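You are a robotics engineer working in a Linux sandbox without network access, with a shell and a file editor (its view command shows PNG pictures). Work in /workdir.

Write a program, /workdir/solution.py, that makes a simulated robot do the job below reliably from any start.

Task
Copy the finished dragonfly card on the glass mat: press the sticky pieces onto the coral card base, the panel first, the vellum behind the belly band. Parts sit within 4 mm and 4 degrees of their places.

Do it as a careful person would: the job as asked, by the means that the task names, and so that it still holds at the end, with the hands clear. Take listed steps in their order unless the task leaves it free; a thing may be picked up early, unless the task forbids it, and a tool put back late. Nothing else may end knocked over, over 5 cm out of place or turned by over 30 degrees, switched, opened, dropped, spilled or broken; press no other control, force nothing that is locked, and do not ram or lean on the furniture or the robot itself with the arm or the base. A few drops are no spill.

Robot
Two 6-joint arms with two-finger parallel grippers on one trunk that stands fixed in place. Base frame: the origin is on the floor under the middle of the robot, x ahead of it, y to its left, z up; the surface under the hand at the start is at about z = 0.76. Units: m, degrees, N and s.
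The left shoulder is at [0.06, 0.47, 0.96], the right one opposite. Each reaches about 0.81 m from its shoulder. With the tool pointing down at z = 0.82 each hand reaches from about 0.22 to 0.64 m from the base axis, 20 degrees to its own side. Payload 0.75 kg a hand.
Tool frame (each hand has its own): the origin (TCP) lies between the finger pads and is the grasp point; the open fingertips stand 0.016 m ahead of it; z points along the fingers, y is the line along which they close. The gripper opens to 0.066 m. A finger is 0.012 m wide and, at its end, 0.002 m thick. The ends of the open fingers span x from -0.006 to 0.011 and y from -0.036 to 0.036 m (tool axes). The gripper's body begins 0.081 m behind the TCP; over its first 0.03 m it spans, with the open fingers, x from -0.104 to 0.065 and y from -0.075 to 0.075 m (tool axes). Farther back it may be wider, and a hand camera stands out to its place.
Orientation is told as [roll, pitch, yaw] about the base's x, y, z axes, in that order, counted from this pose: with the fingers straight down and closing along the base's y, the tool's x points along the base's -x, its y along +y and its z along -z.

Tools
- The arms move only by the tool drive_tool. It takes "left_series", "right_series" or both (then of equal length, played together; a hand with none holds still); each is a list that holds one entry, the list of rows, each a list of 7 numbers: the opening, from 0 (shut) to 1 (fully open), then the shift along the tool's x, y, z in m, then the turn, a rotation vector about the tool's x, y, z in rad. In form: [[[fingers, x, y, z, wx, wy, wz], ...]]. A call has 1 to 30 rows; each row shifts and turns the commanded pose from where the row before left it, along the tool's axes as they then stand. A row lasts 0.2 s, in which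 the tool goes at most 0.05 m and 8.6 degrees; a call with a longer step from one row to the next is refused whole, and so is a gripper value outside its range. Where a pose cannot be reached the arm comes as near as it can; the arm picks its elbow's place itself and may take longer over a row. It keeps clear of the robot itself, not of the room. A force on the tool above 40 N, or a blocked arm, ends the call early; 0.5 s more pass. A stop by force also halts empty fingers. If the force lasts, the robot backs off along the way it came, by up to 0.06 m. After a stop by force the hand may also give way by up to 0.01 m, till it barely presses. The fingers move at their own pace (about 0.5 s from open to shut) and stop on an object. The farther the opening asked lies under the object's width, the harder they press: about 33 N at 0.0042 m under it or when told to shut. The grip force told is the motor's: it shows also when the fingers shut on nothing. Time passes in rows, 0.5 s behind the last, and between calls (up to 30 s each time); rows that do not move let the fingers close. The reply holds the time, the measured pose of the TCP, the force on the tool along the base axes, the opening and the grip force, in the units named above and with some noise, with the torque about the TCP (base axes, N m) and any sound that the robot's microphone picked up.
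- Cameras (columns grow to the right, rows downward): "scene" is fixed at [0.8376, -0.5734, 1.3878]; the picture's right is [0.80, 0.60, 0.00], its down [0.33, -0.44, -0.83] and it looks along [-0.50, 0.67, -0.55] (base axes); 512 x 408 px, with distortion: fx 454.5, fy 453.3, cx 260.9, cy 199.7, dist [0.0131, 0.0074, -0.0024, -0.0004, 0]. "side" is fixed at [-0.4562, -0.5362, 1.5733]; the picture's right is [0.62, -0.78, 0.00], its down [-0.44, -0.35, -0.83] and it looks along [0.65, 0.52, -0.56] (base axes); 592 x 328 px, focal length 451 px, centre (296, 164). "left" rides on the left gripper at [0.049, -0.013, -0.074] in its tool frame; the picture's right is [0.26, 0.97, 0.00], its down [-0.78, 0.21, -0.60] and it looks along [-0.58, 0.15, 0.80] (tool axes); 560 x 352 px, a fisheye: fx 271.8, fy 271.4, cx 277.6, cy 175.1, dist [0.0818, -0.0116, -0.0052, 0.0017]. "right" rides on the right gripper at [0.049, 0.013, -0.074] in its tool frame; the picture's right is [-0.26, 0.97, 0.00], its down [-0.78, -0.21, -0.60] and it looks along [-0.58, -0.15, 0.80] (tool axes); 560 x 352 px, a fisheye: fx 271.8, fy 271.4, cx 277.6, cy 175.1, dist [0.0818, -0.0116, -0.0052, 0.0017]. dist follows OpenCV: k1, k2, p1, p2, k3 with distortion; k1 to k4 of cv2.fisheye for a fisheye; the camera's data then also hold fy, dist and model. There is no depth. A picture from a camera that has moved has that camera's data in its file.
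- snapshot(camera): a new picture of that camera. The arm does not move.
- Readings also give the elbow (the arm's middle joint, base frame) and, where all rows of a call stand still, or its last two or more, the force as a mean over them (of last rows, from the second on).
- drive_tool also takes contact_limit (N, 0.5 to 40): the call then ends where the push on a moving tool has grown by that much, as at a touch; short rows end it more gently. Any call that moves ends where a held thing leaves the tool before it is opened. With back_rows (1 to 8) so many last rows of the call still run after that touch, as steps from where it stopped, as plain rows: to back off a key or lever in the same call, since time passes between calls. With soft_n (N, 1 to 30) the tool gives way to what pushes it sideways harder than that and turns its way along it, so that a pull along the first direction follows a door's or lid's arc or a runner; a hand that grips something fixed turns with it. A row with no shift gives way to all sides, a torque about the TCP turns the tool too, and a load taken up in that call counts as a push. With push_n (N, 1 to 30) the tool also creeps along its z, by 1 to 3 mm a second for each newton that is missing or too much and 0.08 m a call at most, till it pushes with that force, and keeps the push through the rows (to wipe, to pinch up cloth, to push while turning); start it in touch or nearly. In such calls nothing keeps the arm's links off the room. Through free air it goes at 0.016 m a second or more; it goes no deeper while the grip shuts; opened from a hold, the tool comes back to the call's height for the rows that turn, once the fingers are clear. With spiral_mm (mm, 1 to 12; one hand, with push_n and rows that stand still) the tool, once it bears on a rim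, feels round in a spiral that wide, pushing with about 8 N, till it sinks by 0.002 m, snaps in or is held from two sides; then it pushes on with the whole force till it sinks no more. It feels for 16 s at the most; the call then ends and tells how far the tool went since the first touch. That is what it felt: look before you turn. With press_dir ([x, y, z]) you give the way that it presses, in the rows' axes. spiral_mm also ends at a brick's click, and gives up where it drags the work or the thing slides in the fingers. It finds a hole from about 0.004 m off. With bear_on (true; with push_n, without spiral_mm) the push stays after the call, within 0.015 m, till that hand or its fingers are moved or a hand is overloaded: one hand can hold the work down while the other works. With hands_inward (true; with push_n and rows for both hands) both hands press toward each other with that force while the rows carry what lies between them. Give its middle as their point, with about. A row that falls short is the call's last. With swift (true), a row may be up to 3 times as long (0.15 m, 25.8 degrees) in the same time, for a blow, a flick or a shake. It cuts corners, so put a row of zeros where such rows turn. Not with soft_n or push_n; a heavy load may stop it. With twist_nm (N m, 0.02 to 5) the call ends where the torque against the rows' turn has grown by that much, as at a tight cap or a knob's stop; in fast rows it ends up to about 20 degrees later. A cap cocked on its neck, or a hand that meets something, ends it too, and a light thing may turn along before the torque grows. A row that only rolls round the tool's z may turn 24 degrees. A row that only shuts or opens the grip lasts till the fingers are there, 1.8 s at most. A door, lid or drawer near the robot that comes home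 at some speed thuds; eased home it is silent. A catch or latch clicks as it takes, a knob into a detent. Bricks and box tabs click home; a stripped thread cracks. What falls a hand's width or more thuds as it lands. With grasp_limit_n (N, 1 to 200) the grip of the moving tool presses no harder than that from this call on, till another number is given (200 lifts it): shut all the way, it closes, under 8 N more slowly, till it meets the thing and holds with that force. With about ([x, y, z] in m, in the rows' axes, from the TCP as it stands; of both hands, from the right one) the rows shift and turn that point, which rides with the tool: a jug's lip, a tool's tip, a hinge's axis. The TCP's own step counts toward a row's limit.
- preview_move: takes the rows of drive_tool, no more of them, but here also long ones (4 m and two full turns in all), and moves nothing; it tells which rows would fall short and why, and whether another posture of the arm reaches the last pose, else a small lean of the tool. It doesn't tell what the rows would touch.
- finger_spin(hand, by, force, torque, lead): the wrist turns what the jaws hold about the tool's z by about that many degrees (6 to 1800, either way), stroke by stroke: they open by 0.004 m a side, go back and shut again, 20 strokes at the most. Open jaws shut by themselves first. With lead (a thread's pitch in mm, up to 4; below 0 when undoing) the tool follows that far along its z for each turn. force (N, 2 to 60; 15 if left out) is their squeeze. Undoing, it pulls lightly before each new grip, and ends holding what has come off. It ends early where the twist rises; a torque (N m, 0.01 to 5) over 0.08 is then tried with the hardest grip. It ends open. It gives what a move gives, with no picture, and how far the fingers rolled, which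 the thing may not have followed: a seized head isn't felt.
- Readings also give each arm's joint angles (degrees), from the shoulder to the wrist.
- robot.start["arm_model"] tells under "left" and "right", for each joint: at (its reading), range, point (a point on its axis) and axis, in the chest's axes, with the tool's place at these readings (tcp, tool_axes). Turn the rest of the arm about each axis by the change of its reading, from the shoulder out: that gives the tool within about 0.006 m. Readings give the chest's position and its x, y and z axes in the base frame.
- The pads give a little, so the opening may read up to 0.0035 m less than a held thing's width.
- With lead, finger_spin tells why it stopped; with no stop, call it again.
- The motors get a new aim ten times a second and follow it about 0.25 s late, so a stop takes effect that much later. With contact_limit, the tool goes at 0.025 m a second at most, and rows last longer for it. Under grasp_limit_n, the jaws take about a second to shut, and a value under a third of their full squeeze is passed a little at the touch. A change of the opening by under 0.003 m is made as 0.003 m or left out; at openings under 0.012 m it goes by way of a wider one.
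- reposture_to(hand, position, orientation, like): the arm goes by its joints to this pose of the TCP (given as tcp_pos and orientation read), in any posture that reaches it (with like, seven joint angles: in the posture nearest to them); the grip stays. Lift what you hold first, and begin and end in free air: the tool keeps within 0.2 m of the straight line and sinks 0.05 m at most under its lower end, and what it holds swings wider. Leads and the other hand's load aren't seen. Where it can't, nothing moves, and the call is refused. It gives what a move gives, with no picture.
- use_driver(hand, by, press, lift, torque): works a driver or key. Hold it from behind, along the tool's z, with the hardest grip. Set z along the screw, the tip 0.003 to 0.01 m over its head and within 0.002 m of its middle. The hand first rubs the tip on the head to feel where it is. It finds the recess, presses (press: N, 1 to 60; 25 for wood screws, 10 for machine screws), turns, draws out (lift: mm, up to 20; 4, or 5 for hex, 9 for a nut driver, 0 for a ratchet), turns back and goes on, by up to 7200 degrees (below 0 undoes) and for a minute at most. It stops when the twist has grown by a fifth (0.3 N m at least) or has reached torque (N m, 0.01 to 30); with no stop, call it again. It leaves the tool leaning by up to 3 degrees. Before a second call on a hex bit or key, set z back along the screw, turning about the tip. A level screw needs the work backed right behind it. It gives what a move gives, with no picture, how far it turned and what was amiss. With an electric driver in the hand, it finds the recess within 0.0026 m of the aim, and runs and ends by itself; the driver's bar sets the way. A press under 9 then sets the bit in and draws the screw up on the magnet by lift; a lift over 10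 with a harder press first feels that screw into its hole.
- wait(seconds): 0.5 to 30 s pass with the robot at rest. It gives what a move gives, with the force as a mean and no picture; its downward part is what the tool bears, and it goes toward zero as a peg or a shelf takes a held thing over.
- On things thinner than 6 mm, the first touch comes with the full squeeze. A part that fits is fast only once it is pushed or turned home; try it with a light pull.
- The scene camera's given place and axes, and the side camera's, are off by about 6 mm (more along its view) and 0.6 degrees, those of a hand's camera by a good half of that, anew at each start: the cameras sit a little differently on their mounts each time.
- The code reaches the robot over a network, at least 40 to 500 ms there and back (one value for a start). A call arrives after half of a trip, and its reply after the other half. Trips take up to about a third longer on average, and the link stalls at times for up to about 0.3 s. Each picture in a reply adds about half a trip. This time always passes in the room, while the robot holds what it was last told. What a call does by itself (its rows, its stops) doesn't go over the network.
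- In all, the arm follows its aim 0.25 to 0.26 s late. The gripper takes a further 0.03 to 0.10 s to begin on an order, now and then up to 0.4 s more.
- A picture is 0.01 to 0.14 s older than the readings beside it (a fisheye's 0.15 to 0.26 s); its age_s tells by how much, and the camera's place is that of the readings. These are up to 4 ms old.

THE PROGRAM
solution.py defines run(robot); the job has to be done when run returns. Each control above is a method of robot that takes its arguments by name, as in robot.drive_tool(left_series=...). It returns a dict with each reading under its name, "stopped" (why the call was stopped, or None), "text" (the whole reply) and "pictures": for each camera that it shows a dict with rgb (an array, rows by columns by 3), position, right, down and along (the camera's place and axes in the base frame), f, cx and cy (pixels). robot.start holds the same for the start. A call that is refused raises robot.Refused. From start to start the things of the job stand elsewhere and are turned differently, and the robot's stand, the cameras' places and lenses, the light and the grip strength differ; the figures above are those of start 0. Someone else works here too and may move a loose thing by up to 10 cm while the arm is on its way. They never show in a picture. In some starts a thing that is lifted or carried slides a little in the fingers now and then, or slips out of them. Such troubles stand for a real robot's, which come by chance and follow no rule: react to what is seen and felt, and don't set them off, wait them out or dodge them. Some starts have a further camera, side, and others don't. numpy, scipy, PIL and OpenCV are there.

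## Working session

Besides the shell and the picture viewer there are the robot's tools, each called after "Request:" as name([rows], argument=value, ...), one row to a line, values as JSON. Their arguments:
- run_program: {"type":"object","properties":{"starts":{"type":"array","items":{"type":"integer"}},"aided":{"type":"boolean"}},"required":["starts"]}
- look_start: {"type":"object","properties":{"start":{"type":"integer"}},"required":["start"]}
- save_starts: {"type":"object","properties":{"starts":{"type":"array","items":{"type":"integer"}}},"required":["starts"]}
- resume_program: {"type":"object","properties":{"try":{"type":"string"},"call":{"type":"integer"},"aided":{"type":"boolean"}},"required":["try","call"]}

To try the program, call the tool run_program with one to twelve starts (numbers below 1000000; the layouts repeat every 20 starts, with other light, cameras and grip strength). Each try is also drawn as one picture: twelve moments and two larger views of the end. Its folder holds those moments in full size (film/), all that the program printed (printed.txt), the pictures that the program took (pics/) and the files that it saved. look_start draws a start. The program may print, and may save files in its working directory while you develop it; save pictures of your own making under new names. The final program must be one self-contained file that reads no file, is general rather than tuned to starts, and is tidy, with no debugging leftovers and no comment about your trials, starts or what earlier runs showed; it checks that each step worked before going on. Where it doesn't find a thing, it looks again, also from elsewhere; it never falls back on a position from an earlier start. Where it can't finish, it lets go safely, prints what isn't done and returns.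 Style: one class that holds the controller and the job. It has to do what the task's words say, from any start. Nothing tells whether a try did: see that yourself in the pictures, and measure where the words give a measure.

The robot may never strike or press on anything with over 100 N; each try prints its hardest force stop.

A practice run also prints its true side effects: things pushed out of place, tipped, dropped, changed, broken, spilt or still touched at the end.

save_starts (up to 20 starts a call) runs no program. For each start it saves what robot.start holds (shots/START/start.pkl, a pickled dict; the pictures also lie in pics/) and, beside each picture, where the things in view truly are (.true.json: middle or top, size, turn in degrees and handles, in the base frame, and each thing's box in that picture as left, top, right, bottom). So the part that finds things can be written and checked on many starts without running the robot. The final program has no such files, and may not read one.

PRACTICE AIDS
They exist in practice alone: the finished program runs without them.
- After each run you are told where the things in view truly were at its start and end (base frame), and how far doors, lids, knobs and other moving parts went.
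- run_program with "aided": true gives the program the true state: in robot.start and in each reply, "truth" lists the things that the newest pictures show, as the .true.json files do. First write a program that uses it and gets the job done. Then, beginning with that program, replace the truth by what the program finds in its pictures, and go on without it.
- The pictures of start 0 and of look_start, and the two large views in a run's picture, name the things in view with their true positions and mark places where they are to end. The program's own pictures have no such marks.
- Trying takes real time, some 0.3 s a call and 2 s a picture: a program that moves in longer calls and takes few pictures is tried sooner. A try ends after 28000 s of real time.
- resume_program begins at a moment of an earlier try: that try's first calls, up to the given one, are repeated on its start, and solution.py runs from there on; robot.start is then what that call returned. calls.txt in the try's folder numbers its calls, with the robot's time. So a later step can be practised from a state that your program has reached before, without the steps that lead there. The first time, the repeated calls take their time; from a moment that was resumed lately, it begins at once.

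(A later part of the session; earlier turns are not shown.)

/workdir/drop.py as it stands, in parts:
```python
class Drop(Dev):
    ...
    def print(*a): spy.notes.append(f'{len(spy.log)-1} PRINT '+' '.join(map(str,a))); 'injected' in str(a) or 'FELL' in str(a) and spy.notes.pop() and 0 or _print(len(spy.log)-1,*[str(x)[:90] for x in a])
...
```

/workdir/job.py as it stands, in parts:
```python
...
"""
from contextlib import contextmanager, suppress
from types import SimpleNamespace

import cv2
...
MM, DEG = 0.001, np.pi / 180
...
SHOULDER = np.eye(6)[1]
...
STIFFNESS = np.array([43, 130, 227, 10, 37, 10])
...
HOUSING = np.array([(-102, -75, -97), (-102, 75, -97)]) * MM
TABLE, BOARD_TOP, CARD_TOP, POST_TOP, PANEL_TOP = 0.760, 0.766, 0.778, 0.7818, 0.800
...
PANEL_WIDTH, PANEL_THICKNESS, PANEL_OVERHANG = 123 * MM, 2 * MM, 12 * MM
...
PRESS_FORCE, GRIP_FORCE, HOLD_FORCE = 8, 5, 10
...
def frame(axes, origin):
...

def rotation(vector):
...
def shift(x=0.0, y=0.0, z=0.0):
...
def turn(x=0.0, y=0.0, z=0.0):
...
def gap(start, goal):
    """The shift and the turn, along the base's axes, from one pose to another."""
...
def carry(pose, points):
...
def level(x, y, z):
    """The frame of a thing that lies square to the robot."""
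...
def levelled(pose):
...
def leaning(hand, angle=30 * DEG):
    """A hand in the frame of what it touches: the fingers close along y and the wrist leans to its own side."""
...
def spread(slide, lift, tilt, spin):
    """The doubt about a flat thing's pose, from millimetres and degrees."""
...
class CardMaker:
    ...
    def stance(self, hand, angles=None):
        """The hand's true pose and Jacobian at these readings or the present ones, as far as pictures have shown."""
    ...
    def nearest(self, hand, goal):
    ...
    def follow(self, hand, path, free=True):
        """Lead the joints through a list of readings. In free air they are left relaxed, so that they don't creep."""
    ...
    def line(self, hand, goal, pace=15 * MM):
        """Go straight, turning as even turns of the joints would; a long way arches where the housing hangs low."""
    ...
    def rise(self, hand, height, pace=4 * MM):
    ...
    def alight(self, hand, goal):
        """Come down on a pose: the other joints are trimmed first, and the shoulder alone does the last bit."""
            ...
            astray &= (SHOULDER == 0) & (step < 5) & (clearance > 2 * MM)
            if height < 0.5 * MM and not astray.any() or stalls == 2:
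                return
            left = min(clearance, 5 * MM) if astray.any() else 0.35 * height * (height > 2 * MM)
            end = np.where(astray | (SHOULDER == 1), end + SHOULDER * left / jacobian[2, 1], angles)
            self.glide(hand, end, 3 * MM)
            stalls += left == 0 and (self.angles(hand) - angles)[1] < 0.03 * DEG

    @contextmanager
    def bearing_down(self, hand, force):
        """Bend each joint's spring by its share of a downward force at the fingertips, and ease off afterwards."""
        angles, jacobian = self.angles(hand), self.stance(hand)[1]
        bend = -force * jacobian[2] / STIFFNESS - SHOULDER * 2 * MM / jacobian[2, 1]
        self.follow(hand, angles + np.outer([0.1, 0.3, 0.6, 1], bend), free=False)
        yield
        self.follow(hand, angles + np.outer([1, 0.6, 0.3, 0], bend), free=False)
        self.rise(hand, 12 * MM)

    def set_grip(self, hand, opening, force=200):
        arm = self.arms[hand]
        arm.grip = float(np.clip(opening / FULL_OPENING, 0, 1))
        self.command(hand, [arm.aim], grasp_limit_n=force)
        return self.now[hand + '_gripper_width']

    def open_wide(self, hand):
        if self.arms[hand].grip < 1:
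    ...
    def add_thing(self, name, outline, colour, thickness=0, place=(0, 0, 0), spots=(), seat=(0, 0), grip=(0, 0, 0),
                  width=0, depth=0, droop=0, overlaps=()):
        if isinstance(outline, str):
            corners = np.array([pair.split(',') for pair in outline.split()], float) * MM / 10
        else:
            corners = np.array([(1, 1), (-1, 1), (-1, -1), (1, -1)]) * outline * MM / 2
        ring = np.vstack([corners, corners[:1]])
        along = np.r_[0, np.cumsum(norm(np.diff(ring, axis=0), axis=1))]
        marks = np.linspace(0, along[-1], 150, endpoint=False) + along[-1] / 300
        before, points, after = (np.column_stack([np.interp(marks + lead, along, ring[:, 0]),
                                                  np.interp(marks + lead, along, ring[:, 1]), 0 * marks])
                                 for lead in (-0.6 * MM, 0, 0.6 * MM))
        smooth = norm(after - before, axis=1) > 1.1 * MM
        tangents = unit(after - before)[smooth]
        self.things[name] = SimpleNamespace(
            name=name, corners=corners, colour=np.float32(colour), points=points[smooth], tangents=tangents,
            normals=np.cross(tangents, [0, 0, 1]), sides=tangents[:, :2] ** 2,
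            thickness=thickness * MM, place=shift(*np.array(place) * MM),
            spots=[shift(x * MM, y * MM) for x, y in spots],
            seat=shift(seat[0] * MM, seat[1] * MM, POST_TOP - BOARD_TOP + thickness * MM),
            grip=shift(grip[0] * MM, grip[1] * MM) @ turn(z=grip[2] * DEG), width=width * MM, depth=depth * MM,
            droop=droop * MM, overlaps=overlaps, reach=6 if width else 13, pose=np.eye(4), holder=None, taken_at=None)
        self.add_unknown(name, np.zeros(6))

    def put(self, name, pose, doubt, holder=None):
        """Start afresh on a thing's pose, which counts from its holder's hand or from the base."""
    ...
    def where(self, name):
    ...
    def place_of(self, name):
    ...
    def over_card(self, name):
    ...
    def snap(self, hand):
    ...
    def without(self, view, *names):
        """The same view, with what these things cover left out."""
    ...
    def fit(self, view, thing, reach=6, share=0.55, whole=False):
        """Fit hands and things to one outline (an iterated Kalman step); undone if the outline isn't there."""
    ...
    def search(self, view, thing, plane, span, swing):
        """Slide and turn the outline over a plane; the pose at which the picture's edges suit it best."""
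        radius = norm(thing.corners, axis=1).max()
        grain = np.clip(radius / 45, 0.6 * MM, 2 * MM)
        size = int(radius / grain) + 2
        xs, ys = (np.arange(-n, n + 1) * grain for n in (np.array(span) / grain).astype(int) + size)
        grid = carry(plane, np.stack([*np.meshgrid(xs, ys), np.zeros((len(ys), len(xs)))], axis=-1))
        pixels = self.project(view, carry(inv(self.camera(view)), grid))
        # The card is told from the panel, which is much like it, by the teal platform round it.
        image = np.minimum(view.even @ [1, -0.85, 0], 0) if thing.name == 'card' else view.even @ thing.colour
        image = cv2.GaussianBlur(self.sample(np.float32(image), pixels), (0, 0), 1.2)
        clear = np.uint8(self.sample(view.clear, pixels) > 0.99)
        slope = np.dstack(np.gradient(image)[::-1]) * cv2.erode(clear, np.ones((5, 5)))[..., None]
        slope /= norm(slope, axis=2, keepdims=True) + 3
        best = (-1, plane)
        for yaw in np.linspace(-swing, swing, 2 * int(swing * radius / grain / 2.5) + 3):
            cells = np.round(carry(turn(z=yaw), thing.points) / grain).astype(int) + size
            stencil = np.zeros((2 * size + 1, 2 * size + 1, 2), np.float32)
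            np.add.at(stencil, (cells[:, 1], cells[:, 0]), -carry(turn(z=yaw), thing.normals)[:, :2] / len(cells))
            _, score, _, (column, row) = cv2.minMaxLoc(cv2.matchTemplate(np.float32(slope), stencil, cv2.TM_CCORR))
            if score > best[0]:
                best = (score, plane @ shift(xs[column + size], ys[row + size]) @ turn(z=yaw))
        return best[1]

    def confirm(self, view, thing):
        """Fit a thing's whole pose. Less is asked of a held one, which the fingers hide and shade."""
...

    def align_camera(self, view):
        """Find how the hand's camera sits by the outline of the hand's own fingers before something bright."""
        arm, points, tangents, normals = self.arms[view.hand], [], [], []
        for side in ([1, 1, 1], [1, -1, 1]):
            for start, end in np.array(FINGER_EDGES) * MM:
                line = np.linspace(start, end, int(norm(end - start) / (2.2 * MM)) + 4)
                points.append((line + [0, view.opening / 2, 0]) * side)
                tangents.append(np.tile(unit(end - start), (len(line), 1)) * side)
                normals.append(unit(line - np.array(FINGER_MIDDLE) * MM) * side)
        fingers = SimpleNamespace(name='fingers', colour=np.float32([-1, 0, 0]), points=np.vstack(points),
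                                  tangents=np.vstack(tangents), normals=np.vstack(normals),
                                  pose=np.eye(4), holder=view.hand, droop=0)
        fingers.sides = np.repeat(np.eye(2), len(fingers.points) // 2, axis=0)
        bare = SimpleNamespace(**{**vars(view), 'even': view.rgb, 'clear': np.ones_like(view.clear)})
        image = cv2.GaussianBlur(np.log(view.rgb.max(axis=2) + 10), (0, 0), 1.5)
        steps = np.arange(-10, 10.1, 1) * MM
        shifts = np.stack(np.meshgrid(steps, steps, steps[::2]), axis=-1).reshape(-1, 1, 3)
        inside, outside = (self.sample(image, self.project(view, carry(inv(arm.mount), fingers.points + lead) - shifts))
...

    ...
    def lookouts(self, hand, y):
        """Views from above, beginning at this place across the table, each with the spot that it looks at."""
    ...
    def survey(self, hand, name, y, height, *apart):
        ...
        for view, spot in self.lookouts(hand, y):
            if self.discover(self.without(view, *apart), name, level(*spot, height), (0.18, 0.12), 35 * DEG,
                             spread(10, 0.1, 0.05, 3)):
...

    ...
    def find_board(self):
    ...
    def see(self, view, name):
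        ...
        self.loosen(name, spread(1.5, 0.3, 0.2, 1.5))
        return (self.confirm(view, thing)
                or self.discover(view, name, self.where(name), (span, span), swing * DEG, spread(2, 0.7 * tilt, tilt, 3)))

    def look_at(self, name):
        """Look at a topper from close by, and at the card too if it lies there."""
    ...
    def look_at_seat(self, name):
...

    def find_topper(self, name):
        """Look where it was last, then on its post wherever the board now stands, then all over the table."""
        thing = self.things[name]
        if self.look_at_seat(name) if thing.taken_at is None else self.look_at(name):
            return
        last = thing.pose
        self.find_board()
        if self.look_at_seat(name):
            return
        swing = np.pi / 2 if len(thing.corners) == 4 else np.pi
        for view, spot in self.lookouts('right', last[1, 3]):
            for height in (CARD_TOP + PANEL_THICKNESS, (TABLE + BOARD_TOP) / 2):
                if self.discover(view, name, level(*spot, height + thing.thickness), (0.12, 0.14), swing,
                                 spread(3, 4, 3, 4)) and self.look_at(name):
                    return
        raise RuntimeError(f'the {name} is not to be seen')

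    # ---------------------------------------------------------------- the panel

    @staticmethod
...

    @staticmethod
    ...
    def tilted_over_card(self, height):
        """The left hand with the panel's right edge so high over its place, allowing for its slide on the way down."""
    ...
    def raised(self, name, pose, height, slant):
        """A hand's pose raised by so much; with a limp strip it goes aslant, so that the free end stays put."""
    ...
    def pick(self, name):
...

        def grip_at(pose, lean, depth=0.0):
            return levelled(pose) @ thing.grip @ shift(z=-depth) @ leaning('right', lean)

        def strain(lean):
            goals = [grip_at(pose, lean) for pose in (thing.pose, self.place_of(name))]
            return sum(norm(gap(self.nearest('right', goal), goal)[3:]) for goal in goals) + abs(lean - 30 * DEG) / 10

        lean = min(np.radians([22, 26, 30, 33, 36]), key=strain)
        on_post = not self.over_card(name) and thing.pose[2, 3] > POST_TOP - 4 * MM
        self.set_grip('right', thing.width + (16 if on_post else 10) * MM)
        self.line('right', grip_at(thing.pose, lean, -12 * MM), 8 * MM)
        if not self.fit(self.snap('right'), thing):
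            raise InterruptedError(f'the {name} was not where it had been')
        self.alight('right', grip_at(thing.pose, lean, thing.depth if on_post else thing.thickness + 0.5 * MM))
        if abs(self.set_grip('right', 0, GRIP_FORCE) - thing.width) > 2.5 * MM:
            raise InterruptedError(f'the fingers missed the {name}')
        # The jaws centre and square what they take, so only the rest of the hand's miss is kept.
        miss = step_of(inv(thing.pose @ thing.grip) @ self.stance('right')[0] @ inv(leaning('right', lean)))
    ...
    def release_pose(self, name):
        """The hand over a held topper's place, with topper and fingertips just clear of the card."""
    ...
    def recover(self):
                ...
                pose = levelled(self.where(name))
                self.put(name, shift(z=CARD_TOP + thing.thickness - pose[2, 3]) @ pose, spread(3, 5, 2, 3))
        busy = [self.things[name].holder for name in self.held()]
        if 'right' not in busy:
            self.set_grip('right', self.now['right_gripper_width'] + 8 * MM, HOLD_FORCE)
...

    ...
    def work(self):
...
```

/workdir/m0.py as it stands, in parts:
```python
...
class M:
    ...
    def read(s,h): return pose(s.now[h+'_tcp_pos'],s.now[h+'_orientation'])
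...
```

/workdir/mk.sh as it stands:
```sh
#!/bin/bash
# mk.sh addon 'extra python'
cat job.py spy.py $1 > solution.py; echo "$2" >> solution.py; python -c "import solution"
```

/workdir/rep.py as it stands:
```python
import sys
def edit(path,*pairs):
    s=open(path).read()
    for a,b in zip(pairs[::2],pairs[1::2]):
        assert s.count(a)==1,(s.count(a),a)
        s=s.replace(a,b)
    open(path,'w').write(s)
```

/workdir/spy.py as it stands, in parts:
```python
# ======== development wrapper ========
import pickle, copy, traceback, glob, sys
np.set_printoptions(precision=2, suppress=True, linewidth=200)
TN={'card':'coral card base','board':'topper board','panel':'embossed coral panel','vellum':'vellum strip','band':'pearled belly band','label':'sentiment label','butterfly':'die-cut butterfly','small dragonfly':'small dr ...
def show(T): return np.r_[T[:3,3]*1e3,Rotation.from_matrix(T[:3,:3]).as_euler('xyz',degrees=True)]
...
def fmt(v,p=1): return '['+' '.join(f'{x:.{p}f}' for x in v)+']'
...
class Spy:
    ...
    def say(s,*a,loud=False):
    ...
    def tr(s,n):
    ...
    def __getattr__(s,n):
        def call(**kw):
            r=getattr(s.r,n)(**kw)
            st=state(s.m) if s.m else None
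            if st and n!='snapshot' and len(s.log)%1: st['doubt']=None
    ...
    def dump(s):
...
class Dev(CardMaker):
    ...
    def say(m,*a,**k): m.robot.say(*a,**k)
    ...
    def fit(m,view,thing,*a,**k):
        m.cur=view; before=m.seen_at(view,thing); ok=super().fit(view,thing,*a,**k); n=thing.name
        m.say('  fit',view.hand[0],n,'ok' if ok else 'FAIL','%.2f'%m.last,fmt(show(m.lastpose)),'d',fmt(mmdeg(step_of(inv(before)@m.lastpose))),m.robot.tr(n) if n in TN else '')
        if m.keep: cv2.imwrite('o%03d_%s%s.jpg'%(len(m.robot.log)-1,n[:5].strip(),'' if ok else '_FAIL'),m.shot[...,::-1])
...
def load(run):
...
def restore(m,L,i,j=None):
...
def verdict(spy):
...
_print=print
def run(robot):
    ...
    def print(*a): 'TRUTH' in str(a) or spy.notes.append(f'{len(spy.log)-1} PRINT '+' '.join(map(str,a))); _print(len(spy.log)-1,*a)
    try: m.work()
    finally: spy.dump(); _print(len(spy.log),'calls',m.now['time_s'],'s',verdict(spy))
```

View /workdir/runs/054_start16/film.png

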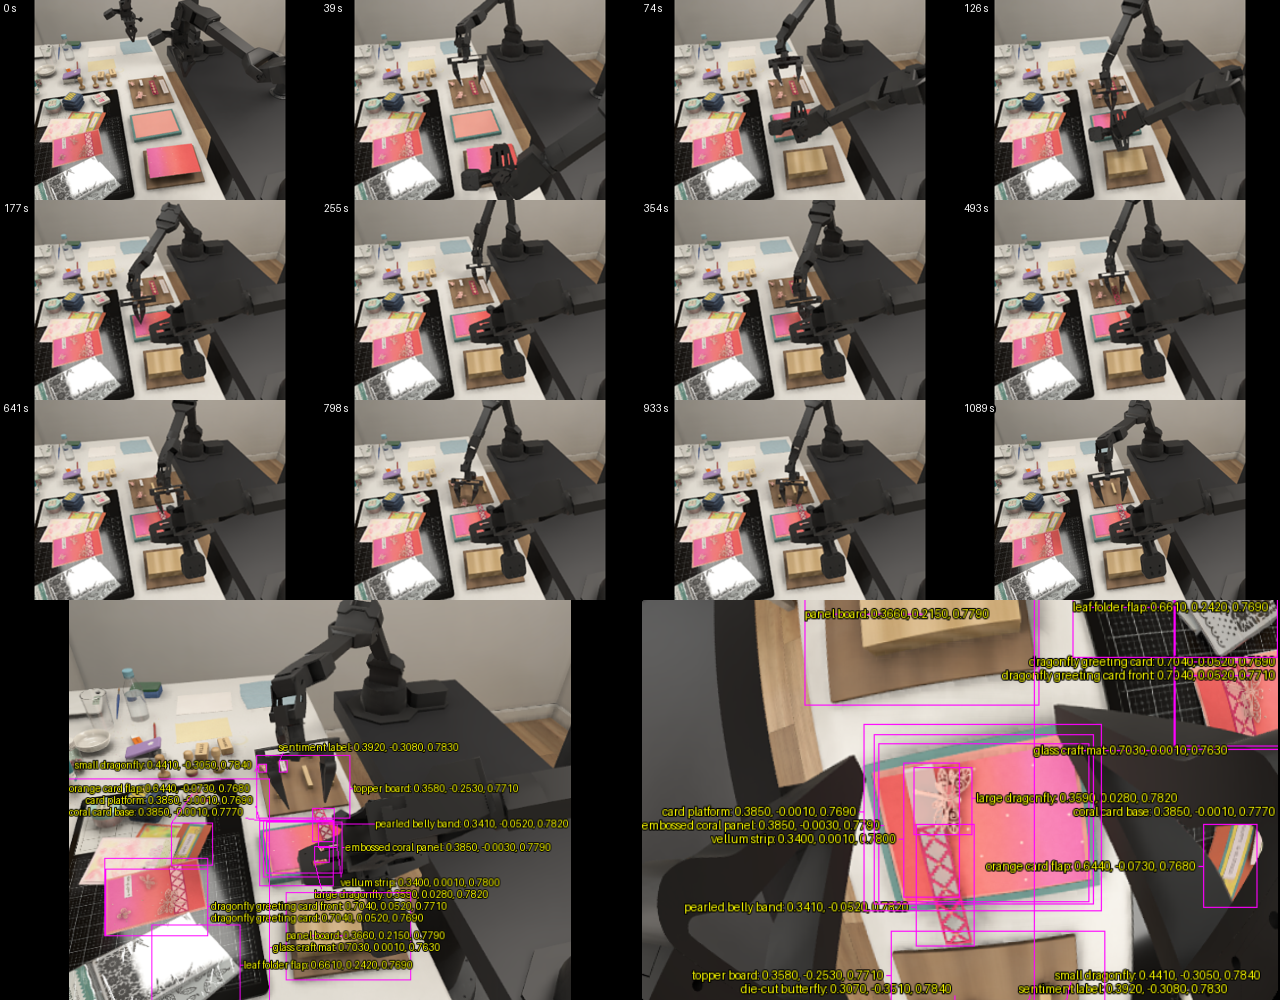

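```bash
cd /workdir && cat > rt.py <<'E'
import glob,os,sys,time,re
for d in sorted(sum((glob.glob(f'runs/{a}*') for a in sys.argv[1:]),[])):
    fs=sorted((int(os.path.basename(f)[1:4]),os.path.getmtime(f),os.path.basename(f)[5:10]) for f in glob.glob(d+'/o[0-9]*.jpg'))
    slow=[f'{a[0]}-{b[0]} {b[2]} {(b[1]-a[1])/max(1,b[0]-a[0]):.1f}s/call' for a,b in zip(fs,fs[1:]) if b[1]-a[1]>20 and (b[1]-a[1])/max(1,b[0]-a[0])>2]
    print(d[5:],time.strftime('%H:%M',time.gmtime(fs[0][1])),'%.1f min'%((fs[-1][1]-fs[0][1])/60),slow[:7])
E
python rt.py 051 052 053 054;  cut -c1-175 runs/054_start16/notes.txt | tail -n +197 | grep -v 'fit r card ok' | head -75
```

```text
051_start11 05:39 13.5 min ['112-123 card. 3.1s/call', '313-322 card. 2.9s/call', '324-335 card. 2.5s/call', '384-397 card. 2.1s/call', '421-436 card. 2.1s/call']
051_start2 05:39 38.1 min ['49-68 card. 2.3s/call', '113-128 card. 2.7s/call', '275-288 card. 2.4s/call', '290-301 card. 2.5s/call', '301-319 card. 2.2s/call', '324-334 card. 3.1s/call', '336-349 card. 35.7s/call']
051_start3 05:39 38.2 min ['51-71 card. 2.1s/call', '115-126 card. 3.4s/call', '297-310 card. 2.1s/call', '331-342 card. 2.6s/call', '344-355 card. 2.6s/call', '391-401 card. 2.2s/call', '403-414 card. 2.1s/call']
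051_start5 05:39 13.0 min ['45-61 card. 2.1s/call', '103-119 card. 2.6s/call', '253-265 card. 2.0s/call', '307-315 card. 2.8s/call', '317-329 card. 2.5s/call', '341-356 card. 2.1s/call', '361-371 card. 2.1s/call']
051_start6 05:39 14.6 min ['117-128 card. 3.5s/call', '267-277 card. 2.1s/call', '315-326 card. 2.6s/call', '328-339 card. 2.1s/call', '339-353 card. 2.1s/call', '358-367 card. 2.7s/call', '378-392 card. 2.0s/call']
051_start9 05:39 20.0 min ['39-49 panel 2.1s/call', '49-68 card. 2.4s/call', '116-127 card. 3.5s/call', '129-142 card. 2.1s/call', '200-208 card. 2.6s/call', '210-221 card. 2.0s/call', '221-259 card. 2.1s/call']
052_start12 06:24 6.1 min ['159-168 panel 2.8s/call']
052_start13 06:24 19.6 min ['22-32 card. 2.3s/call', '40-51 panel 2.1s/call', '72-89 card. 2.1s/call', '129-142 card. 3.2s/call', '151-214 card. 2.1s/call', '219-230 card. 3.0s/call', '232-246 card. 2.4s/call']
052_start14 06:24 29.7 min ['48-69 card. 2.1s/call', '112-129 card. 2.5s/call', '131-142 card. 24.9s/call', '142-195 card. 12.3s/call', '200-212 card. 4.2s/call', '214-228 card. 3.3s/call', '228-267 card. 2.9s/call']
052_start15 06:24 12.1 min ['46-65 card. 2.0s/call', '111-126 card. 2.9s/call', '128-140 card. 2.1s/call', '143-157 card. 2.0s/call', '160-171 card. 2.6s/call', '189-249 card. 2.1s/call', '254-272 card. 3.9s/call']
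052_start16 06:24 11.5 min ['112-124 card. 3.2s/call', '220-236 card. 2.2s/call', '239-252 card. 2.8s/call', '255-271 card. 3.1s/call', '274-290 card. 3.4s/call', '293-308 card. 2.6s/call', '311-324 card. 2.5s/call']
052_start17 06:24 47.2 min ['22-38 card. 2.1s/call', '43-54 panel 2.2s/call', '54-74 card. 2.1s/call', '112-125 card. 3.1s/call', '136-194 card. 2.1s/call', '213-223 card. 2.1s/call', '225-235 card. 2.3s/call']
052_start19 06:24 37.4 min ['41-51 panel 2.0s/call', '51-69 card. 2.2s/call', '104-117 card. 3.0s/call', '190-198 card. 3.4s/call', '214-252 card. 2.2s/call', '257-268 card. 2.8s/call', '270-283 card. 3.3s/call']
053_start12 07:18 12.4 min ['113-127 card. 3.0s/call', '320-331 card. 2.0s/call', '366-376 card. 2.1s/call']
053_start15 07:18 15.0 min ['49-65 card. 2.2s/call', '113-128 card. 3.2s/call', '130-140 card. 2.2s/call', '271-282 card. 2.1s/call', '294-305 card. 2.0s/call', '305-320 card. 2.3s/call', '325-336 card. 2.3s/call']
053_start16 07:18 41.4 min ['46-65 card. 2.1s/call', '107-124 card. 2.8s/call', '264-276 card. 2.3s/call', '316-330 card. 2.1s/call', '332-344 card. 2.1s/call', '346-359 card. 33.9s/call', '359-376 card. 64.4s/call']
054_start16 08:15 98.1 min ['201-220 band_ 3.0s/call', '327-345 large 2.5s/call', '348-361 large 2.9s/call', '364-376 large 3.3s/call', '379-396 large 2.8s/call', '399-415 large 2.5s/call', '418-433 large 2.3s/call']
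390 STOPPED stopped in row 4 (right hand): the held thing left the tool; the commanded pose is now the measured one
390 PRINT Working on the large dragonfly: stopped in row 4 (right hand): the held thing left the tool; the commanded pose is now the measured one.
390 RECOVER
391   grip r 8.7 -> 0.0094 0.2
392 find_topper large dragonfly t=822
395   grip r 66.0 -> 0.066 0.0
396   fit r large dragonfly FAIL 0.12 [394.7 -156.5 783.9 0.1 -0.6 -87.8] d [1.2 0.5 1.9 0.1 -0.6 1.4] T[0.387, -0.15, 0.77] -87.0 t6
396   fit r large dragonfly ok 0.75 [377.3 -150.4 776.2 4.6 -0.9 -87.1] d [-1.1 -0.9 -5.8 4.6 -1.0 -1.0] T[0.387, -0.15, 0.77] -87.0 t6
396  in_place large dragonfly False [175.3 29.4 -8.5 4.5 -0.7 3.6]
396 pick large dragonfly t=828
397   grip r 56.5 -> 0.0559 0.0
399   fit r large dragonfly ok 0.81 [377.4 -150.7 775.3 4.7 -0.7 -86.9] d [0.3 0.1 -0.9 0.1 0.2 0.1] T[0.387, -0.15, 0.77] -87.0 t6
408   alight 9 [2.7 -1.6 0.5 0.2 0.1 -0.1]
409   grip r 0.0 -> 0.0219 3.9
409 PRINT Working on the large dragonfly: the fingers missed the large dragonfly.
409 RECOVER
410   grip r 29.9 -> 0.0299 0.1
411 find_topper large dragonfly t=865
414   grip r 66.0 -> 0.066 0.2
415   fit r large dragonfly FAIL 0.13 [377.4 -150.8 775.4 4.8 -0.5 -87.0] d [0.1 -0.1 0.1 0.1 0.2 -0.1] T[0.382, -0.149, 0.77] -88.0 t6
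415   fit r large dragonfly ok 0.74 [372.8 -149.4 774.7 5.2 -1.2 -87.9] d [0.1 0.2 -0.2 0.5 -0.6 -1.0] T[0.382, -0.149, 0.77] -88.0 t6
415  in_place large dragonfly False [174.4 25.0 -10.0 5.1 -1.0 2.7]
415 pick large dragonfly t=871
416   grip r 56.5 -> 0.057 0.0
418   fit r large dragonfly ok 0.84 [373.0 -149.6 774.7 5.4 -0.8 -87.9] d [0.1 0.2 -0.0 0.2 0.3 0.0] T[0.382, -0.149, 0.77] -88.0 t6
426   alight 8 [1.3 1.3 1.2 0.4 0.3 -0.4]
427   grip r 0.0 -> 0.0274 4.5
427 PRINT Working on the large dragonfly: the fingers missed the large dragonfly.
427 RECOVER
428   grip r 35.4 -> 0.035 0.0
429 find_topper large dragonfly t=906
432   grip r 66.0 -> 0.066 0.1
433   fit r large dragonfly FAIL 0.14 [373.1 -150.0 774.6 5.4 -0.9 -88.3] d [0.4 0.1 -0.0 -0.1 -0.1 -0.5] T[0.378, -0.148, 0.77] -87.0 t6
433   fit r large dragonfly ok 0.72 [368.7 -148.3 774.5 5.3 -1.2 -87.2] d [0.1 -0.2 0.3 -0.1 -0.3 0.7] T[0.378, -0.148, 0.77] -87.0 t6
433  in_place large dragonfly False [173.4 21.0 -10.1 5.2 -1.0 3.4]
433 pick large dragonfly t=912
434   grip r 56.5 -> 0.0559 0.1
436   fit r large dragonfly ok 0.83 [368.9 -148.2 774.5 5.5 -1.0 -87.3] d [-0.0 0.1 -0.0 0.3 0.1 -0.1] T[0.378, -0.148, 0.77] -87.0 t6
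445   alight 9 [1.3 1.6 1.1 0.1 0.3 0.1]
446   grip r 0.0 -> 0.0462 6.9
447   grip r 0.0 -> 0.0461 9.6
448 lay large dragonfly t=945
449 INJECT large dragonfly 0.5 [362.0 -63.7 803.2 2.9 -0.8 -89.4]
450   grip r 51.5 -> 0.0512 0.0
451   grip r 0.0 -> 0.0003 0.1
451 FELL large dragonfly 0.5 T[0.372, -0.061, 0.782] -85.0 t2
451 PRINT Working on the large dragonfly: injected.
451 RECOVER
452   grip r 8.3 -> 0.0087 0.0
453 find_topper large dragonfly t=958
455   grip r 66.0 -> 0.0658 0.0
456   fit r large dragonfly ok 0.76 [363.0 -62.6 785.2 1.4 0.2 -85.4] d [-0.9 1.4 3.2 1.4 0.3 4.1] T[0.372, -0.061, 0.782] -85.0 t2
456  in_place large dragonfly False [88.4 15.0 0.6 1.3 0.3 5.2]
456 pick large dragonfly t=961
457   grip r 56.5 -> 0.0568 0.0
459   fit r large dragonfly ok 0.73 [363.0 -62.6 785.3 1.8 -0.2 -85.4] d [-0.0 0.0 0.2 0.4 -0.4 0.0] T[0.372, -0.061, 0.782] -85.0 t2
469   alight 10 [0.3 2.3 2.4 0.7 0.5 -1.0]
470   grip r 0.0 -> 0.0462 7.0
471   grip r 0.0 -> 0.0462 9.3
472 lay large dragonfly t=995
474   fit r large dragonfly ok 0.49 [347.4 23.7 798.8 -0.7 -1.2 -90.2] d [-1.2 0.8 -0.2 -0.3 -0.3 0.1] T[0.356, 0.025, 0.797] -90.0 t4
476   fit r large dragonfly ok 0.47 [347.7 26.5 795.4 -0.3 -0.4 -90.6] d [-0.0 -0.0 -0.0 -0.3 -0.2 -0.1] T[0.356, 0.028, 0.794] -90.0 t3
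479   alight 3 [2.4 -0.4 1.1 -0.0 -0.2 -0.8]
479  in_place large dragonfly True [0.4 2.3 1.9 0.2 -0.0 -0.8]
480   grip r 54.5 -> 0.0542 0.0
481 find_topper large dragonfly t=1011
484   grip r 66.0 -> 0.066 0.1
485   fit r large dragonfly FAIL 0.51 [350.2 26.5 784.8 0.0 -0.1 -91.3] d [-0.4 -0.4 0.3 0.0 -0.1 0.2] T[0.359, 0.028, 0.782] -91.0 t0
485   fit r large dragonfly FAIL 0.53 [350.2 26.4 785.4 -0.4 -0.7 -91.3] d [-1.1 -0.3 0.9 -0.4 -0.7 -2.9] T[0.359, 0.028, 0.782] -91.0 t0
485 survey right board t=1017
487   fit r board ok 0.97 [347.4 -253.8 766.0 -0.0 -0.0 -91.0] d [1.7 1.4 0.0 -0.0 -0.0 0.8] T[0.358, -0.253, 0.771] -90.0 t0
489   fit r large dragonfly FAIL 0.02 [402.8 -203.2 785.8 -0.0 -0.0 -91.1] d [0.5 -1.4 0.0 0.0 0.0 -0.1] T[0.359, 0.028, 0.782] -91.0 t0
489   fit r large dragonfly FAIL 0.06 [434.0 -213.1 785.8 -0.0 0.0 -74.3] d [0.4 0.4 0.0 -0.0 0.0 -1.8] T[0.359, 0.028, 0.782] -91.0 t0
491   fit r large dragonfly ok 0.78 [350.7 27.2 786.5 0.3 -0.5 -91.5] d [0.4 0.4 2.5 0.3 -0.5 1.6] T[0.359, 0.028, 0.782] -91.0 t0
493   fit r large dragonfly FAIL 0.53 [350.4 26.9 785.6 -0.5 -1.1 -91.3] d [0.6 -0.1 -1.2 -0.7 -0.7 0.3] T[0.359, 0.028, 0.782] -91.0 t0
```

```bash
cd /workdir && cat > rt.py <<'E'
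import glob,os,sys,time,re
for d in sorted(sum((glob.glob(f'runs/{a}*') for a in sys.argv[1:]),[])):
    fs=sorted((int(os.path.basename(f)[1:4]),os.path.getmtime(f),os.path.basename(f)[5:10]) for f in glob.glob(d+'/o[0-9]*.jpg'))
    if not fs: continue
    N=open(d+'/notes.txt').read().split('\n')
    def phase(i): return [' '.join(l.split()[1:3]) for l in N if re.match(r'\d+ (pick|lay|press|find_topper)',l) and int(l.split()[0])<=i][-1]
    T=lambda t:time.strftime('%H:%M',time.gmtime(t))
    slow=[f'{a[0]}-{b[0]} {T(a[1])}-{T(b[1])} {phase(a[0])} {(b[1]-a[1])/max(1,b[0]-a[0]):.0f}s/call' for a,b in zip(fs,fs[1:]) if b[1]-a[1]>20 and (b[1]-a[1])/max(1,b[0]-a[0])>5]
    print(d[5:],T(fs[0][1]),'%.1f min'%((fs[-1][1]-fs[0][1])/60),slow[:7])
E
python rt.py 050 051 052 053 054; awk '$1>=328 && $1<=378' runs/053_start16/notes.txt | cut -c1-160
```

```text
050_start0 05:10 14.9 min []
050_start1 05:10 24.1 min ['291-304 05:19-05:23 lay large 21s/call', '304-319 05:23-05:31 press large 31s/call']
050_start18 05:10 14.9 min []
050_start8 05:10 13.6 min []
051_start11 05:39 13.5 min []
051_start2 05:39 38.1 min ['336-349 05:50-05:57 lay label 36s/call', '349-366 05:57-06:14 press label 60s/call']
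051_start3 05:39 38.2 min ['478-488 05:54-06:02 lay butterfly 49s/call', '488-505 06:02-06:17 press butterfly 54s/call']
051_start5 05:39 13.0 min []
051_start6 05:39 14.6 min []
051_start9 05:39 20.0 min ['460-476 05:56-05:57 lay butterfly 7s/call', '476-493 05:57-05:59 press butterfly 5s/call']
052_start12 06:24 6.1 min []
052_start13 06:24 19.6 min []
052_start14 06:24 29.7 min ['131-142 06:28-06:32 lay vellum 25s/call', '142-195 06:32-06:43 press vellum 12s/call']
052_start15 06:24 12.1 min []
052_start16 06:24 11.5 min []
052_start17 06:24 47.2 min ['449-456 06:43-06:53 lay butterfly 90s/call', '456-471 06:53-07:11 press butterfly 71s/call']
052_start19 06:24 37.4 min ['333-346 06:36-06:46 lay label 43s/call', '346-362 06:46-06:59 press label 49s/call']
053_start12 07:18 12.4 min []
053_start15 07:18 15.0 min []
053_start16 07:18 41.4 min ['346-359 07:28-07:36 lay label 34s/call', '359-376 07:36-07:54 press label 64s/call']
054_start16 08:15 98.1 min ['476-485 08:25-08:33 lay large 55s/call', '485-487 08:33-08:39 find_topper large 181s/call', '487-489 08:39-08:43 find_topper large 123s/call', '489-491 08:43-08:49 find_topper large 182s/call', '491-493 08:49-08:55 find_topper large 164s/call', '493-495 08:55-08:58 find_topper large 103s/call', '495-497 08:58-09:04 find_topper large 155s/call']
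328 lay label t=712
330   fit r card ok 1.00 [377.5 0.3 777.7 0.1 -0.0 -90.3] d [-0.4 0.3 -0.0 -0.0 0.0 -0.0] T[0.385, -0.002, 0.777] -90.0 t0
330   fit r label ok 0.50 [423.7 -35.4 802.5 -0.6 -0.2 -90.1] d [0.2 0.1 0.1 -0.0 0.1 -0.1] T[0.431, -0.037, 0.8] -90.0 t1
332   fit r card ok 1.00 [377.6 0.5 777.7 0.1 -0.0 -90.3] d [-0.2 0.1 -0.0 0.0 -0.0 0.0] T[0.385, -0.002, 0.777] -90.0 t0
332   fit r label ok 0.50 [425.8 -35.4 792.0 -0.3 -0.2 -90.8] d [0.1 -0.0 0.1 -0.0 0.1 -0.2] T[0.434, -0.037, 0.79] -90.0 t1
341   alight 9 [2.2 0.1 0.0 -0.1 -0.8 0.2]
341  in_place label False [-0.1 2.1 1.8 0.8 -0.1 0.2]
342 lay label t=742
344   fit r card ok 1.00 [377.7 0.8 777.7 0.1 -0.0 -90.3] d [-0.4 0.1 -0.0 0.0 -0.0 -0.0] T[0.385, -0.002, 0.777] -90.0 t0
344   fit r label ok 0.50 [426.2 -34.2 805.6 0.4 -0.1 -89.8] d [-0.0 0.1 -0.1 -0.0 0.0 0.3] T[0.434, -0.036, 0.803] -90.0 t1
346   fit r card ok 1.00 [378.0 0.9 777.7 0.1 -0.0 -90.3] d [-0.1 0.3 -0.0 0.0 -0.0 0.1] T[0.385, -0.002, 0.777] -90.0 t0
346   fit r label ok 0.98 [426.4 -33.4 791.1 -0.1 0.3 -90.6] d [-0.4 -0.2 -0.8 -0.2 0.3 -0.4] T[0.434, -0.036, 0.79] -90.0 t1
353   alight 7 [-0.6 1.4 -0.4 -0.1 0.2 0.1]
353  in_place label True [-1.4 -0.6 0.6 -0.2 -0.1 0.1]
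354   grip r 21.0 -> 0.0207 0.0
355 find_topper label t=765
358   grip r 66.0 -> 0.0656 0.0
359   fit r card ok 0.98 [377.8 1.2 777.7 0.1 -0.1 -90.2] d [-0.3 -0.1 0.0 0.0 -0.0 0.0] T[0.385, -0.002, 0.777] -90.0 t0
359   fit r label ok 1.00 [425.9 -31.6 782.8 -0.2 0.0 -90.0] d [-0.6 -0.0 0.5 -0.2 0.0 0.1] T[0.434, -0.034, 0.781] -90.0 t0
359  in_place label True [-1.7 -0.2 0.5 -0.2 0.1 0.3]
359 press label t=770
360   grip r 0.0 -> 0.0 11.8
368   alight 7 [-0.1 -0.9 0.0 -0.1 -0.0 0.3]
370   bear 8 [0.8 -0.5 -1.1 -0.6 -1.0 0.8] z 4.5 [4.54, 4.97, 21.03]
375   grip r 66.0 -> 0.066 0.0
376   fit r card ok 1.00 [377.7 1.2 777.7 0.1 -0.1 -90.3] d [0.0 0.2 -0.0 -0.0 -0.0 -0.0] T[0.385, -0.002, 0.777] -90.0 t0
376   fit r label ok 1.00 [426.1 -31.7 782.9 -0.3 -0.0 -90.1] d [0.2 0.2 0.1 -0.1 -0.1 -0.0] T[0.434, -0.034, 0.781] -90.0 t0
376  in_place label True [-1.6 -0.1 0.6 -0.4 0.0 0.3]
376 attach small dragonfly t=805
376 find_topper small dragonfly t=805
378   fit r small dragonfly ok 0.99 [437.0 -302.4 786.5 -0.0 -0.0 -91.1] d [-0.6 0.9 0.6 -0.0 -0.0 -1.1] T[0.443, -0.305, 0.784] -90.0 t0
378  in_place small dragonfly False [271.4 49.7 2.4 -0.1 0.0 -0.6]
378 pick small dragonfly t=810
```

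```bash
cd /workdir && python - <<'E'
from rep import edit
s=open('job.py').read()
a=s.index("        best = (-1, plane)\n"); b=s.index("    def align_camera(self, view):")
s=s[:a]+'''        yaws, scores = np.linspace(-swing, swing, 2 * int(swing * radius / grain / 2.5) + 3), []
        for yaw in yaws:
            cells = np.round(carry(turn(z=yaw), thing.points) / grain).astype(int) + size
            stencil = np.zeros((2 * size + 1, 2 * size + 1, 2), np.float32)
            np.add.at(stencil, (cells[:, 1], cells[:, 0]), -carry(turn(z=yaw), thing.normals)[:, :2] / len(cells))
            scores.append(cv2.matchTemplate(np.float32(slope), stencil, cv2.TM_CCORR))
        turns, scores, poses = yaws[np.argmax(scores, axis=0)], np.max(scores, axis=0), []
        for _ in range(3):
            column, row = cv2.minMaxLoc(scores)[3]
            poses.append(plane @ shift(xs[column + size], ys[row + size]) @ turn(z=turns[row, column]))
            cv2.circle(scores, (column, row), 10, -1, cv2.FILLED)
        return poses

    def discover(self, view, name, planes, span, swing, doubt):
        """Search planes for a thing and fit it, a clear match before a fair one; if none fits, all stays as it was."""
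        thing = self.things[name]
        known = thing.pose, self.doubt.copy()
        poses = [pose for rank in zip(*(self.search(view, thing, plane, span, swing) for plane in planes)) for pose in rank]
        for share, pose in product((0.85, self.fair_share(thing)), poses):
            self.put(name, inv(self.stance(thing.holder)[0]) @ pose if thing.holder else pose, doubt, thing.holder)
            if self.fit(view, thing, thing.reach, share, whole=not thing.holder):
                return True
        thing.pose, self.doubt = known
        return False

    @staticmethod
    def fair_share(thing):
        """Less is asked of a held thing's outline, which the fingers hide and shade."""
        return 0.45 if thing.holder else 0.65

'''+s[b:]
a=s.index("    def find_topper(self, name):"); b=s.index("    # ---------------------------------------------------------------- the panel")
s=s[:a]+'''    def find_topper(self, name):
        """Look where it was left, then on its post wherever the board now stands, then all over the table."""
        thing = self.things[name]
        if thing.taken_at is None:
            if self.look_at_seat(name):
                return
            self.find_board()
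            if self.look_at_seat(name):
                return
        elif not thing.astray and self.look_at(name):
            return
        thing.astray, swing = False, np.pi / 2 if len(thing.corners) == 4 else np.pi
        for view, spot in self.lookouts('right', thing.pose[1, 3]):
            planes = [level(*spot, height + thing.thickness) for height in (CARD_TOP + PANEL_THICKNESS, BOARD_TOP)]
            if self.discover(view, name, planes, (0.12, 0.14), swing, spread(3, 6, 6, 4)) and self.look_at(name):
                return
        raise RuntimeError(f'the {name} is not to be seen')

'''+s[b:]
open('job.py','w').write(s)
edit('job.py',
"from contextlib import contextmanager, suppress\n","from contextlib import contextmanager, suppress\nfrom itertools import product\n",
'"""Slide and turn the outline over a plane; the pose at which the picture\'s edges suit it best."""','"""Slide and turn the outline over a plane; the three poses at which the picture\'s edges suit it best."""',
"self.discover(self.without(view, *apart), name, level(*spot, height), (0.18, 0.12)","self.discover(self.without(view, *apart), name, [level(*spot, height)], (0.18, 0.12)",
"""        return (self.confirm(view, thing)
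                or self.discover(view, name, self.where(name), (span, span), swing * DEG, spread(2, 0.7 * tilt, tilt, 3)))
""","""        return (self.fit(view, thing, thing.reach, self.fair_share(thing), whole=not thing.holder)
                or self.discover(view, name, [self.where(name)], (span, span), swing * DEG, spread(2, 0.7 * tilt, tilt, 3)))
""",
"pose=np.eye(4), holder=None, taken_at=None)","pose=np.eye(4), holder=None, taken_at=None,\n            astray=False)",
"""    @contextmanager
    def bearing_down(self, hand, force):
        \"\"\"Bend each joint's spring by its share of a downward force at the fingertips, and ease off afterwards.\"\"\"
        angles, jacobian = self.angles(hand), self.stance(hand)[1]
        bend = -force * jacobian[2] / STIFFNESS - SHOULDER * 2 * MM / jacobian[2, 1]
        self.follow(hand, angles + np.outer([0.1, 0.3, 0.6, 1], bend), free=False)
        yield
        self.follow(hand, angles + np.outer([1, 0.6, 0.3, 0], bend), free=False)
        self.rise(hand, 12 * MM)
""","""    def bear_down(self, hand, force):
        \"\"\"Bend each joint's spring by its share of a downward force at the fingertips; gives the way back.\"\"\"
        angles, jacobian = self.angles(hand), self.stance(hand)[1]
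        bend = -force * jacobian[2] / STIFFNESS - SHOULDER * 2 * MM / jacobian[2, 1]
        self.follow(hand, angles + np.outer([0.1, 0.3, 0.6, 1], bend), free=False)
        return angles + np.outer([1, 0.6, 0.3, 0], bend)

    @contextmanager
    def bearing_down(self, hand, force):
        way_back = self.bear_down(hand, force)
        yield
        self.follow(hand, way_back, free=False)
        self.rise(hand, 12 * MM)
""",
"""        def grip_at(pose, lean, depth=0.0):
            return levelled(pose) @ thing.grip @ shift(z=-depth) @ leaning('right', lean)

        def strain(lean):
            goals = [grip_at(pose, lean) for pose in (thing.pose, self.place_of(name))]
            return sum(norm(gap(self.nearest('right', goal), goal)[3:]) for goal in goals) + abs(lean - 30 * DEG) / 10

        lean = min(np.radians([22, 26, 30, 33, 36]), key=strain)
        on_post = not self.over_card(name) and thing.pose[2, 3] > POST_TOP - 4 * MM
        self.set_grip('right', thing.width + (16 if on_post else 10) * MM)
        self.line('right', grip_at(thing.pose, lean, -12 * MM), 8 * MM)
        if not self.fit(self.snap('right'), thing):
            raise InterruptedError(f'the {name} was not where it had been')
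        self.alight('right', grip_at(thing.pose, lean, thing.depth if on_post else thing.thickness + 0.5 * MM))
        if abs(self.set_grip('right', 0, GRIP_FORCE) - thing.width) > 2.5 * MM:
            raise InterruptedError(f'the fingers missed the {name}')
""","""        def grip_at(lean, depth=0.0):
            return shift(z=-depth) @ levelled(thing.pose @ thing.grip) @ leaning('right', lean)

        def strain(lean):
            goals = [grip_at(lean), self.place_of(name) @ inv(thing.pose) @ grip_at(lean)]
            tilt = sum(norm(gap(self.nearest('right', goal), goal)[3:]) for goal in goals)
            scrape = sum(max(0, POST_TOP + 12 * MM - carry(goal, HOUSING)[:, 2].min()) for goal in goals)
            return tilt + abs(lean - 30 * DEG) / 10 + scrape * DEG / MM

        lean = min(np.radians([14, 18, 22, 26, 30, 33, 36]), key=strain)
        on_card = self.over_card(name)
        on_post = not on_card and thing.pose[2, 3] - thing.thickness > POST_TOP - 2 * MM
        self.set_grip('right', thing.width + (16 if on_post else 10) * MM)
        self.line('right', grip_at(lean, -12 * MM), 8 * MM)
        if not self.fit(self.snap('right'), thing):
            thing.astray = True
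            raise InterruptedError(f'the {name} was not where it had been')
        self.alight('right', grip_at(lean, thing.depth if on_post else thing.thickness + 0.5 * MM))
        if not (on_post or on_card):
            self.bear_down('right', 1)
        if abs(self.set_grip('right', 0, GRIP_FORCE) - thing.width) > 2.5 * MM:
            raise InterruptedError(f'the fingers missed the {name}')
""",
"""                self.put(name, shift(z=CARD_TOP + thing.thickness - pose[2, 3]) @ pose, spread(3, 5, 2, 3))
""","""                self.put(name, shift(z=CARD_TOP + thing.thickness - pose[2, 3]) @ pose, spread(3, 5, 2, 3))
                thing.astray = True
""")
edit('spy.py',
"import pickle, copy, traceback, glob, sys\n","import pickle, copy, traceback, glob, sys, time\nT0=time.time(); LIMIT=50*60\n",
"            r=getattr(s.r,n)(**kw)\n","            if time.time()-T0>LIMIT: raise TimeoutError('real time')\n            r=getattr(s.r,n)(**kw)\n",
"    try: m.work()\n","    try: m.work()\n    except TimeoutError: _print('CUT OFF BY MY TIME GUARD')\n",
"m.say('  fit',view.hand[0],n,'ok' if ok else 'FAIL','%.2f'%m.last","if not ok and len(a)>1 and a[1]==.85: return ok\n        m.say('  fit',view.hand[0],n,'ok' if ok else 'FAIL','%.2f'%m.last")
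E
cat > t53.py <<'E'
exec(open('job.py').read()); exec(open('spy.py').read())
L,m=load('054')
for i,n in ((290,'band'),(491,'large dragonfly'),(286,'band')):
    v=restore(m,L,i); m.robot.notes=[]; t=m.things[n]; t0=time.process_time()
    spot=m.stance('right')[0][:2,3]+[0,.03]
    planes=[level(*spot,h+t.thickness) for h in (CARD_TOP+PANEL_THICKNESS,BOARD_TOP)]
    print(i,n,m.discover(v,n,planes,(.12,.14),np.pi/2 if n=='band' else np.pi,spread(3,6,6,4)),'%.1fs'%(time.process_time()-t0)); print('\n'.join(m.robot.notes))
E
python t53.py
```

```text
290 band True 0.6s
0   fit r band ok 0.99 [333.1 -52.5 784.3 -5.4 5.4 -91.1] d [1.0 0.7 3.6 -5.3 5.4 -0.8] T[0.339, -0.253, 0.783] -90.0 t0
491 large dragonfly True 2.1s
0   fit r large dragonfly ok 0.78 [350.8 27.3 787.2 0.3 -1.0 -91.5] d [0.7 0.4 3.2 0.4 -1.0 1.7] T[0.414, -0.201, 0.784] -90.0 t0
286 band False 0.7s
0   fit r band FAIL 0.12 [331.6 -234.4 778.5 -0.5 0.6 -90.5] d [-4.9 1.0 -2.2 -0.4 0.6 -0.5] T[0.339, -0.253, 0.783] -90.0 t0
0   fit r band FAIL 0.00 [525.3 -197.3 767.0 -0.1 -0.2 -89.8] d [-0.0 0.2 0.3 -0.1 -0.2 0.2] T[0.339, -0.253, 0.783] -90.0 t0
0   fit r band FAIL 0.00 [331.4 -257.5 779.0 -0.4 -0.1 -90.3] d [0.0 2.1 -1.7 -0.4 -0.1 -0.3] T[0.339, -0.253, 0.783] -90.0 t0
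0   fit r band FAIL 0.00 [525.3 -181.9 766.9 -0.1 -0.2 -89.8] d [-0.0 0.2 0.2 -0.1 -0.2 0.2] T[0.339, -0.253, 0.783] -90.0 t0
0   fit r band FAIL 0.00 [519.9 -200.1 781.3 -0.1 -0.2 -89.8] d [0.0 0.4 0.6 -0.1 -0.2 0.2] T[0.339, -0.253, 0.783] -90.0 t0
0   fit r band FAIL 0.12 [328.1 -235.4 763.5 -0.6 0.9 -90.5] d [-5.3 1.7 -3.2 -0.6 0.9 -0.5] T[0.339, -0.253, 0.783] -90.0 t0
```

```bash
cd /workdir && cat > drop.py <<'E'


class Drop(Dev):
    def slip(m,name,h,f):
        m.say('INJECT',name,'%.2f'%f,fmt(show(m.where(name))))
        m.set_grip(h,m.things[name].width+6*MM,HOLD_FORCE); m.set_grip(h,0,HOLD_FORCE)
        m.say('FELL',name,'%.2f'%f,m.robot.tr(name),loud=True)
        raise InterruptedError('injected')
    def part_way(m,h,goal,f,pace):
        start=m.stance(h)[0]; g=gap(start,goal)*f
        m.line(h,frame(rotation(g[3:])@start[:3,:3],start[:3,3]+g[:3]),pace)
    def hover(m,name,height,slant,pace):
        if m.plan.get(name) and pace>8*MM:
            f=m.plan[name].pop(0)
            m.part_way('right',m.raised(name,m.release_pose(name),height,slant),f,pace); m.slip(name,'right',f)
        return super().hover(name,height,slant,pace)
    def aim_panel(m):
        if m.plan.get('panel'):
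            f=m.plan['panel'].pop(0)
            if f<1:
                m.part_way('left',m.tilted_over_card(max(8*MM,gap(m.tilted_over_card(0),m.stance('left')[0])[2])),f,15*MM)
            else: super().aim_panel()
            m.slip('panel','left',f)
        super().aim_panel()
    def attach(m,name):
        if name==STOP: raise RuntimeError('test over')
        super().attach(name)
def run(robot):
    global print
    spy=Spy(robot); m=Drop(spy); spy.m=m
    m.plan=plan(np.random.default_rng(int(abs(robot.start['right_tcp_pos'][0]*1e4*7+robot.start['left_tcp_pos'][1]*1e4))))
    def print(*a):
        if 'TRUTH' not in str(a) and 'FELL' not in str(a): spy.notes.append(f'{len(spy.log)-1} PRINT '+' '.join(map(str,a)))
        if 'injected' not in str(a): _print(len(spy.log)-1,*[str(x).replace('Working on the ','').replace('stopped in row','row').replace('; the commanded pose is now the measured one','')[:100] for x in a])
    try: m.work()
    except TimeoutError: _print('CUT OFF BY MY TIME GUARD')
    finally: spy.dump(); _print(len(spy.log),'calls',verdict(spy))
E
./mk.sh drop.py "LIMIT=36*60; STOP=None
def plan(g): return {n:[g.uniform(0,1)] for n in list(PARTS)[2:] if g.uniform()<0.7}"
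```

```text
(no output)
```

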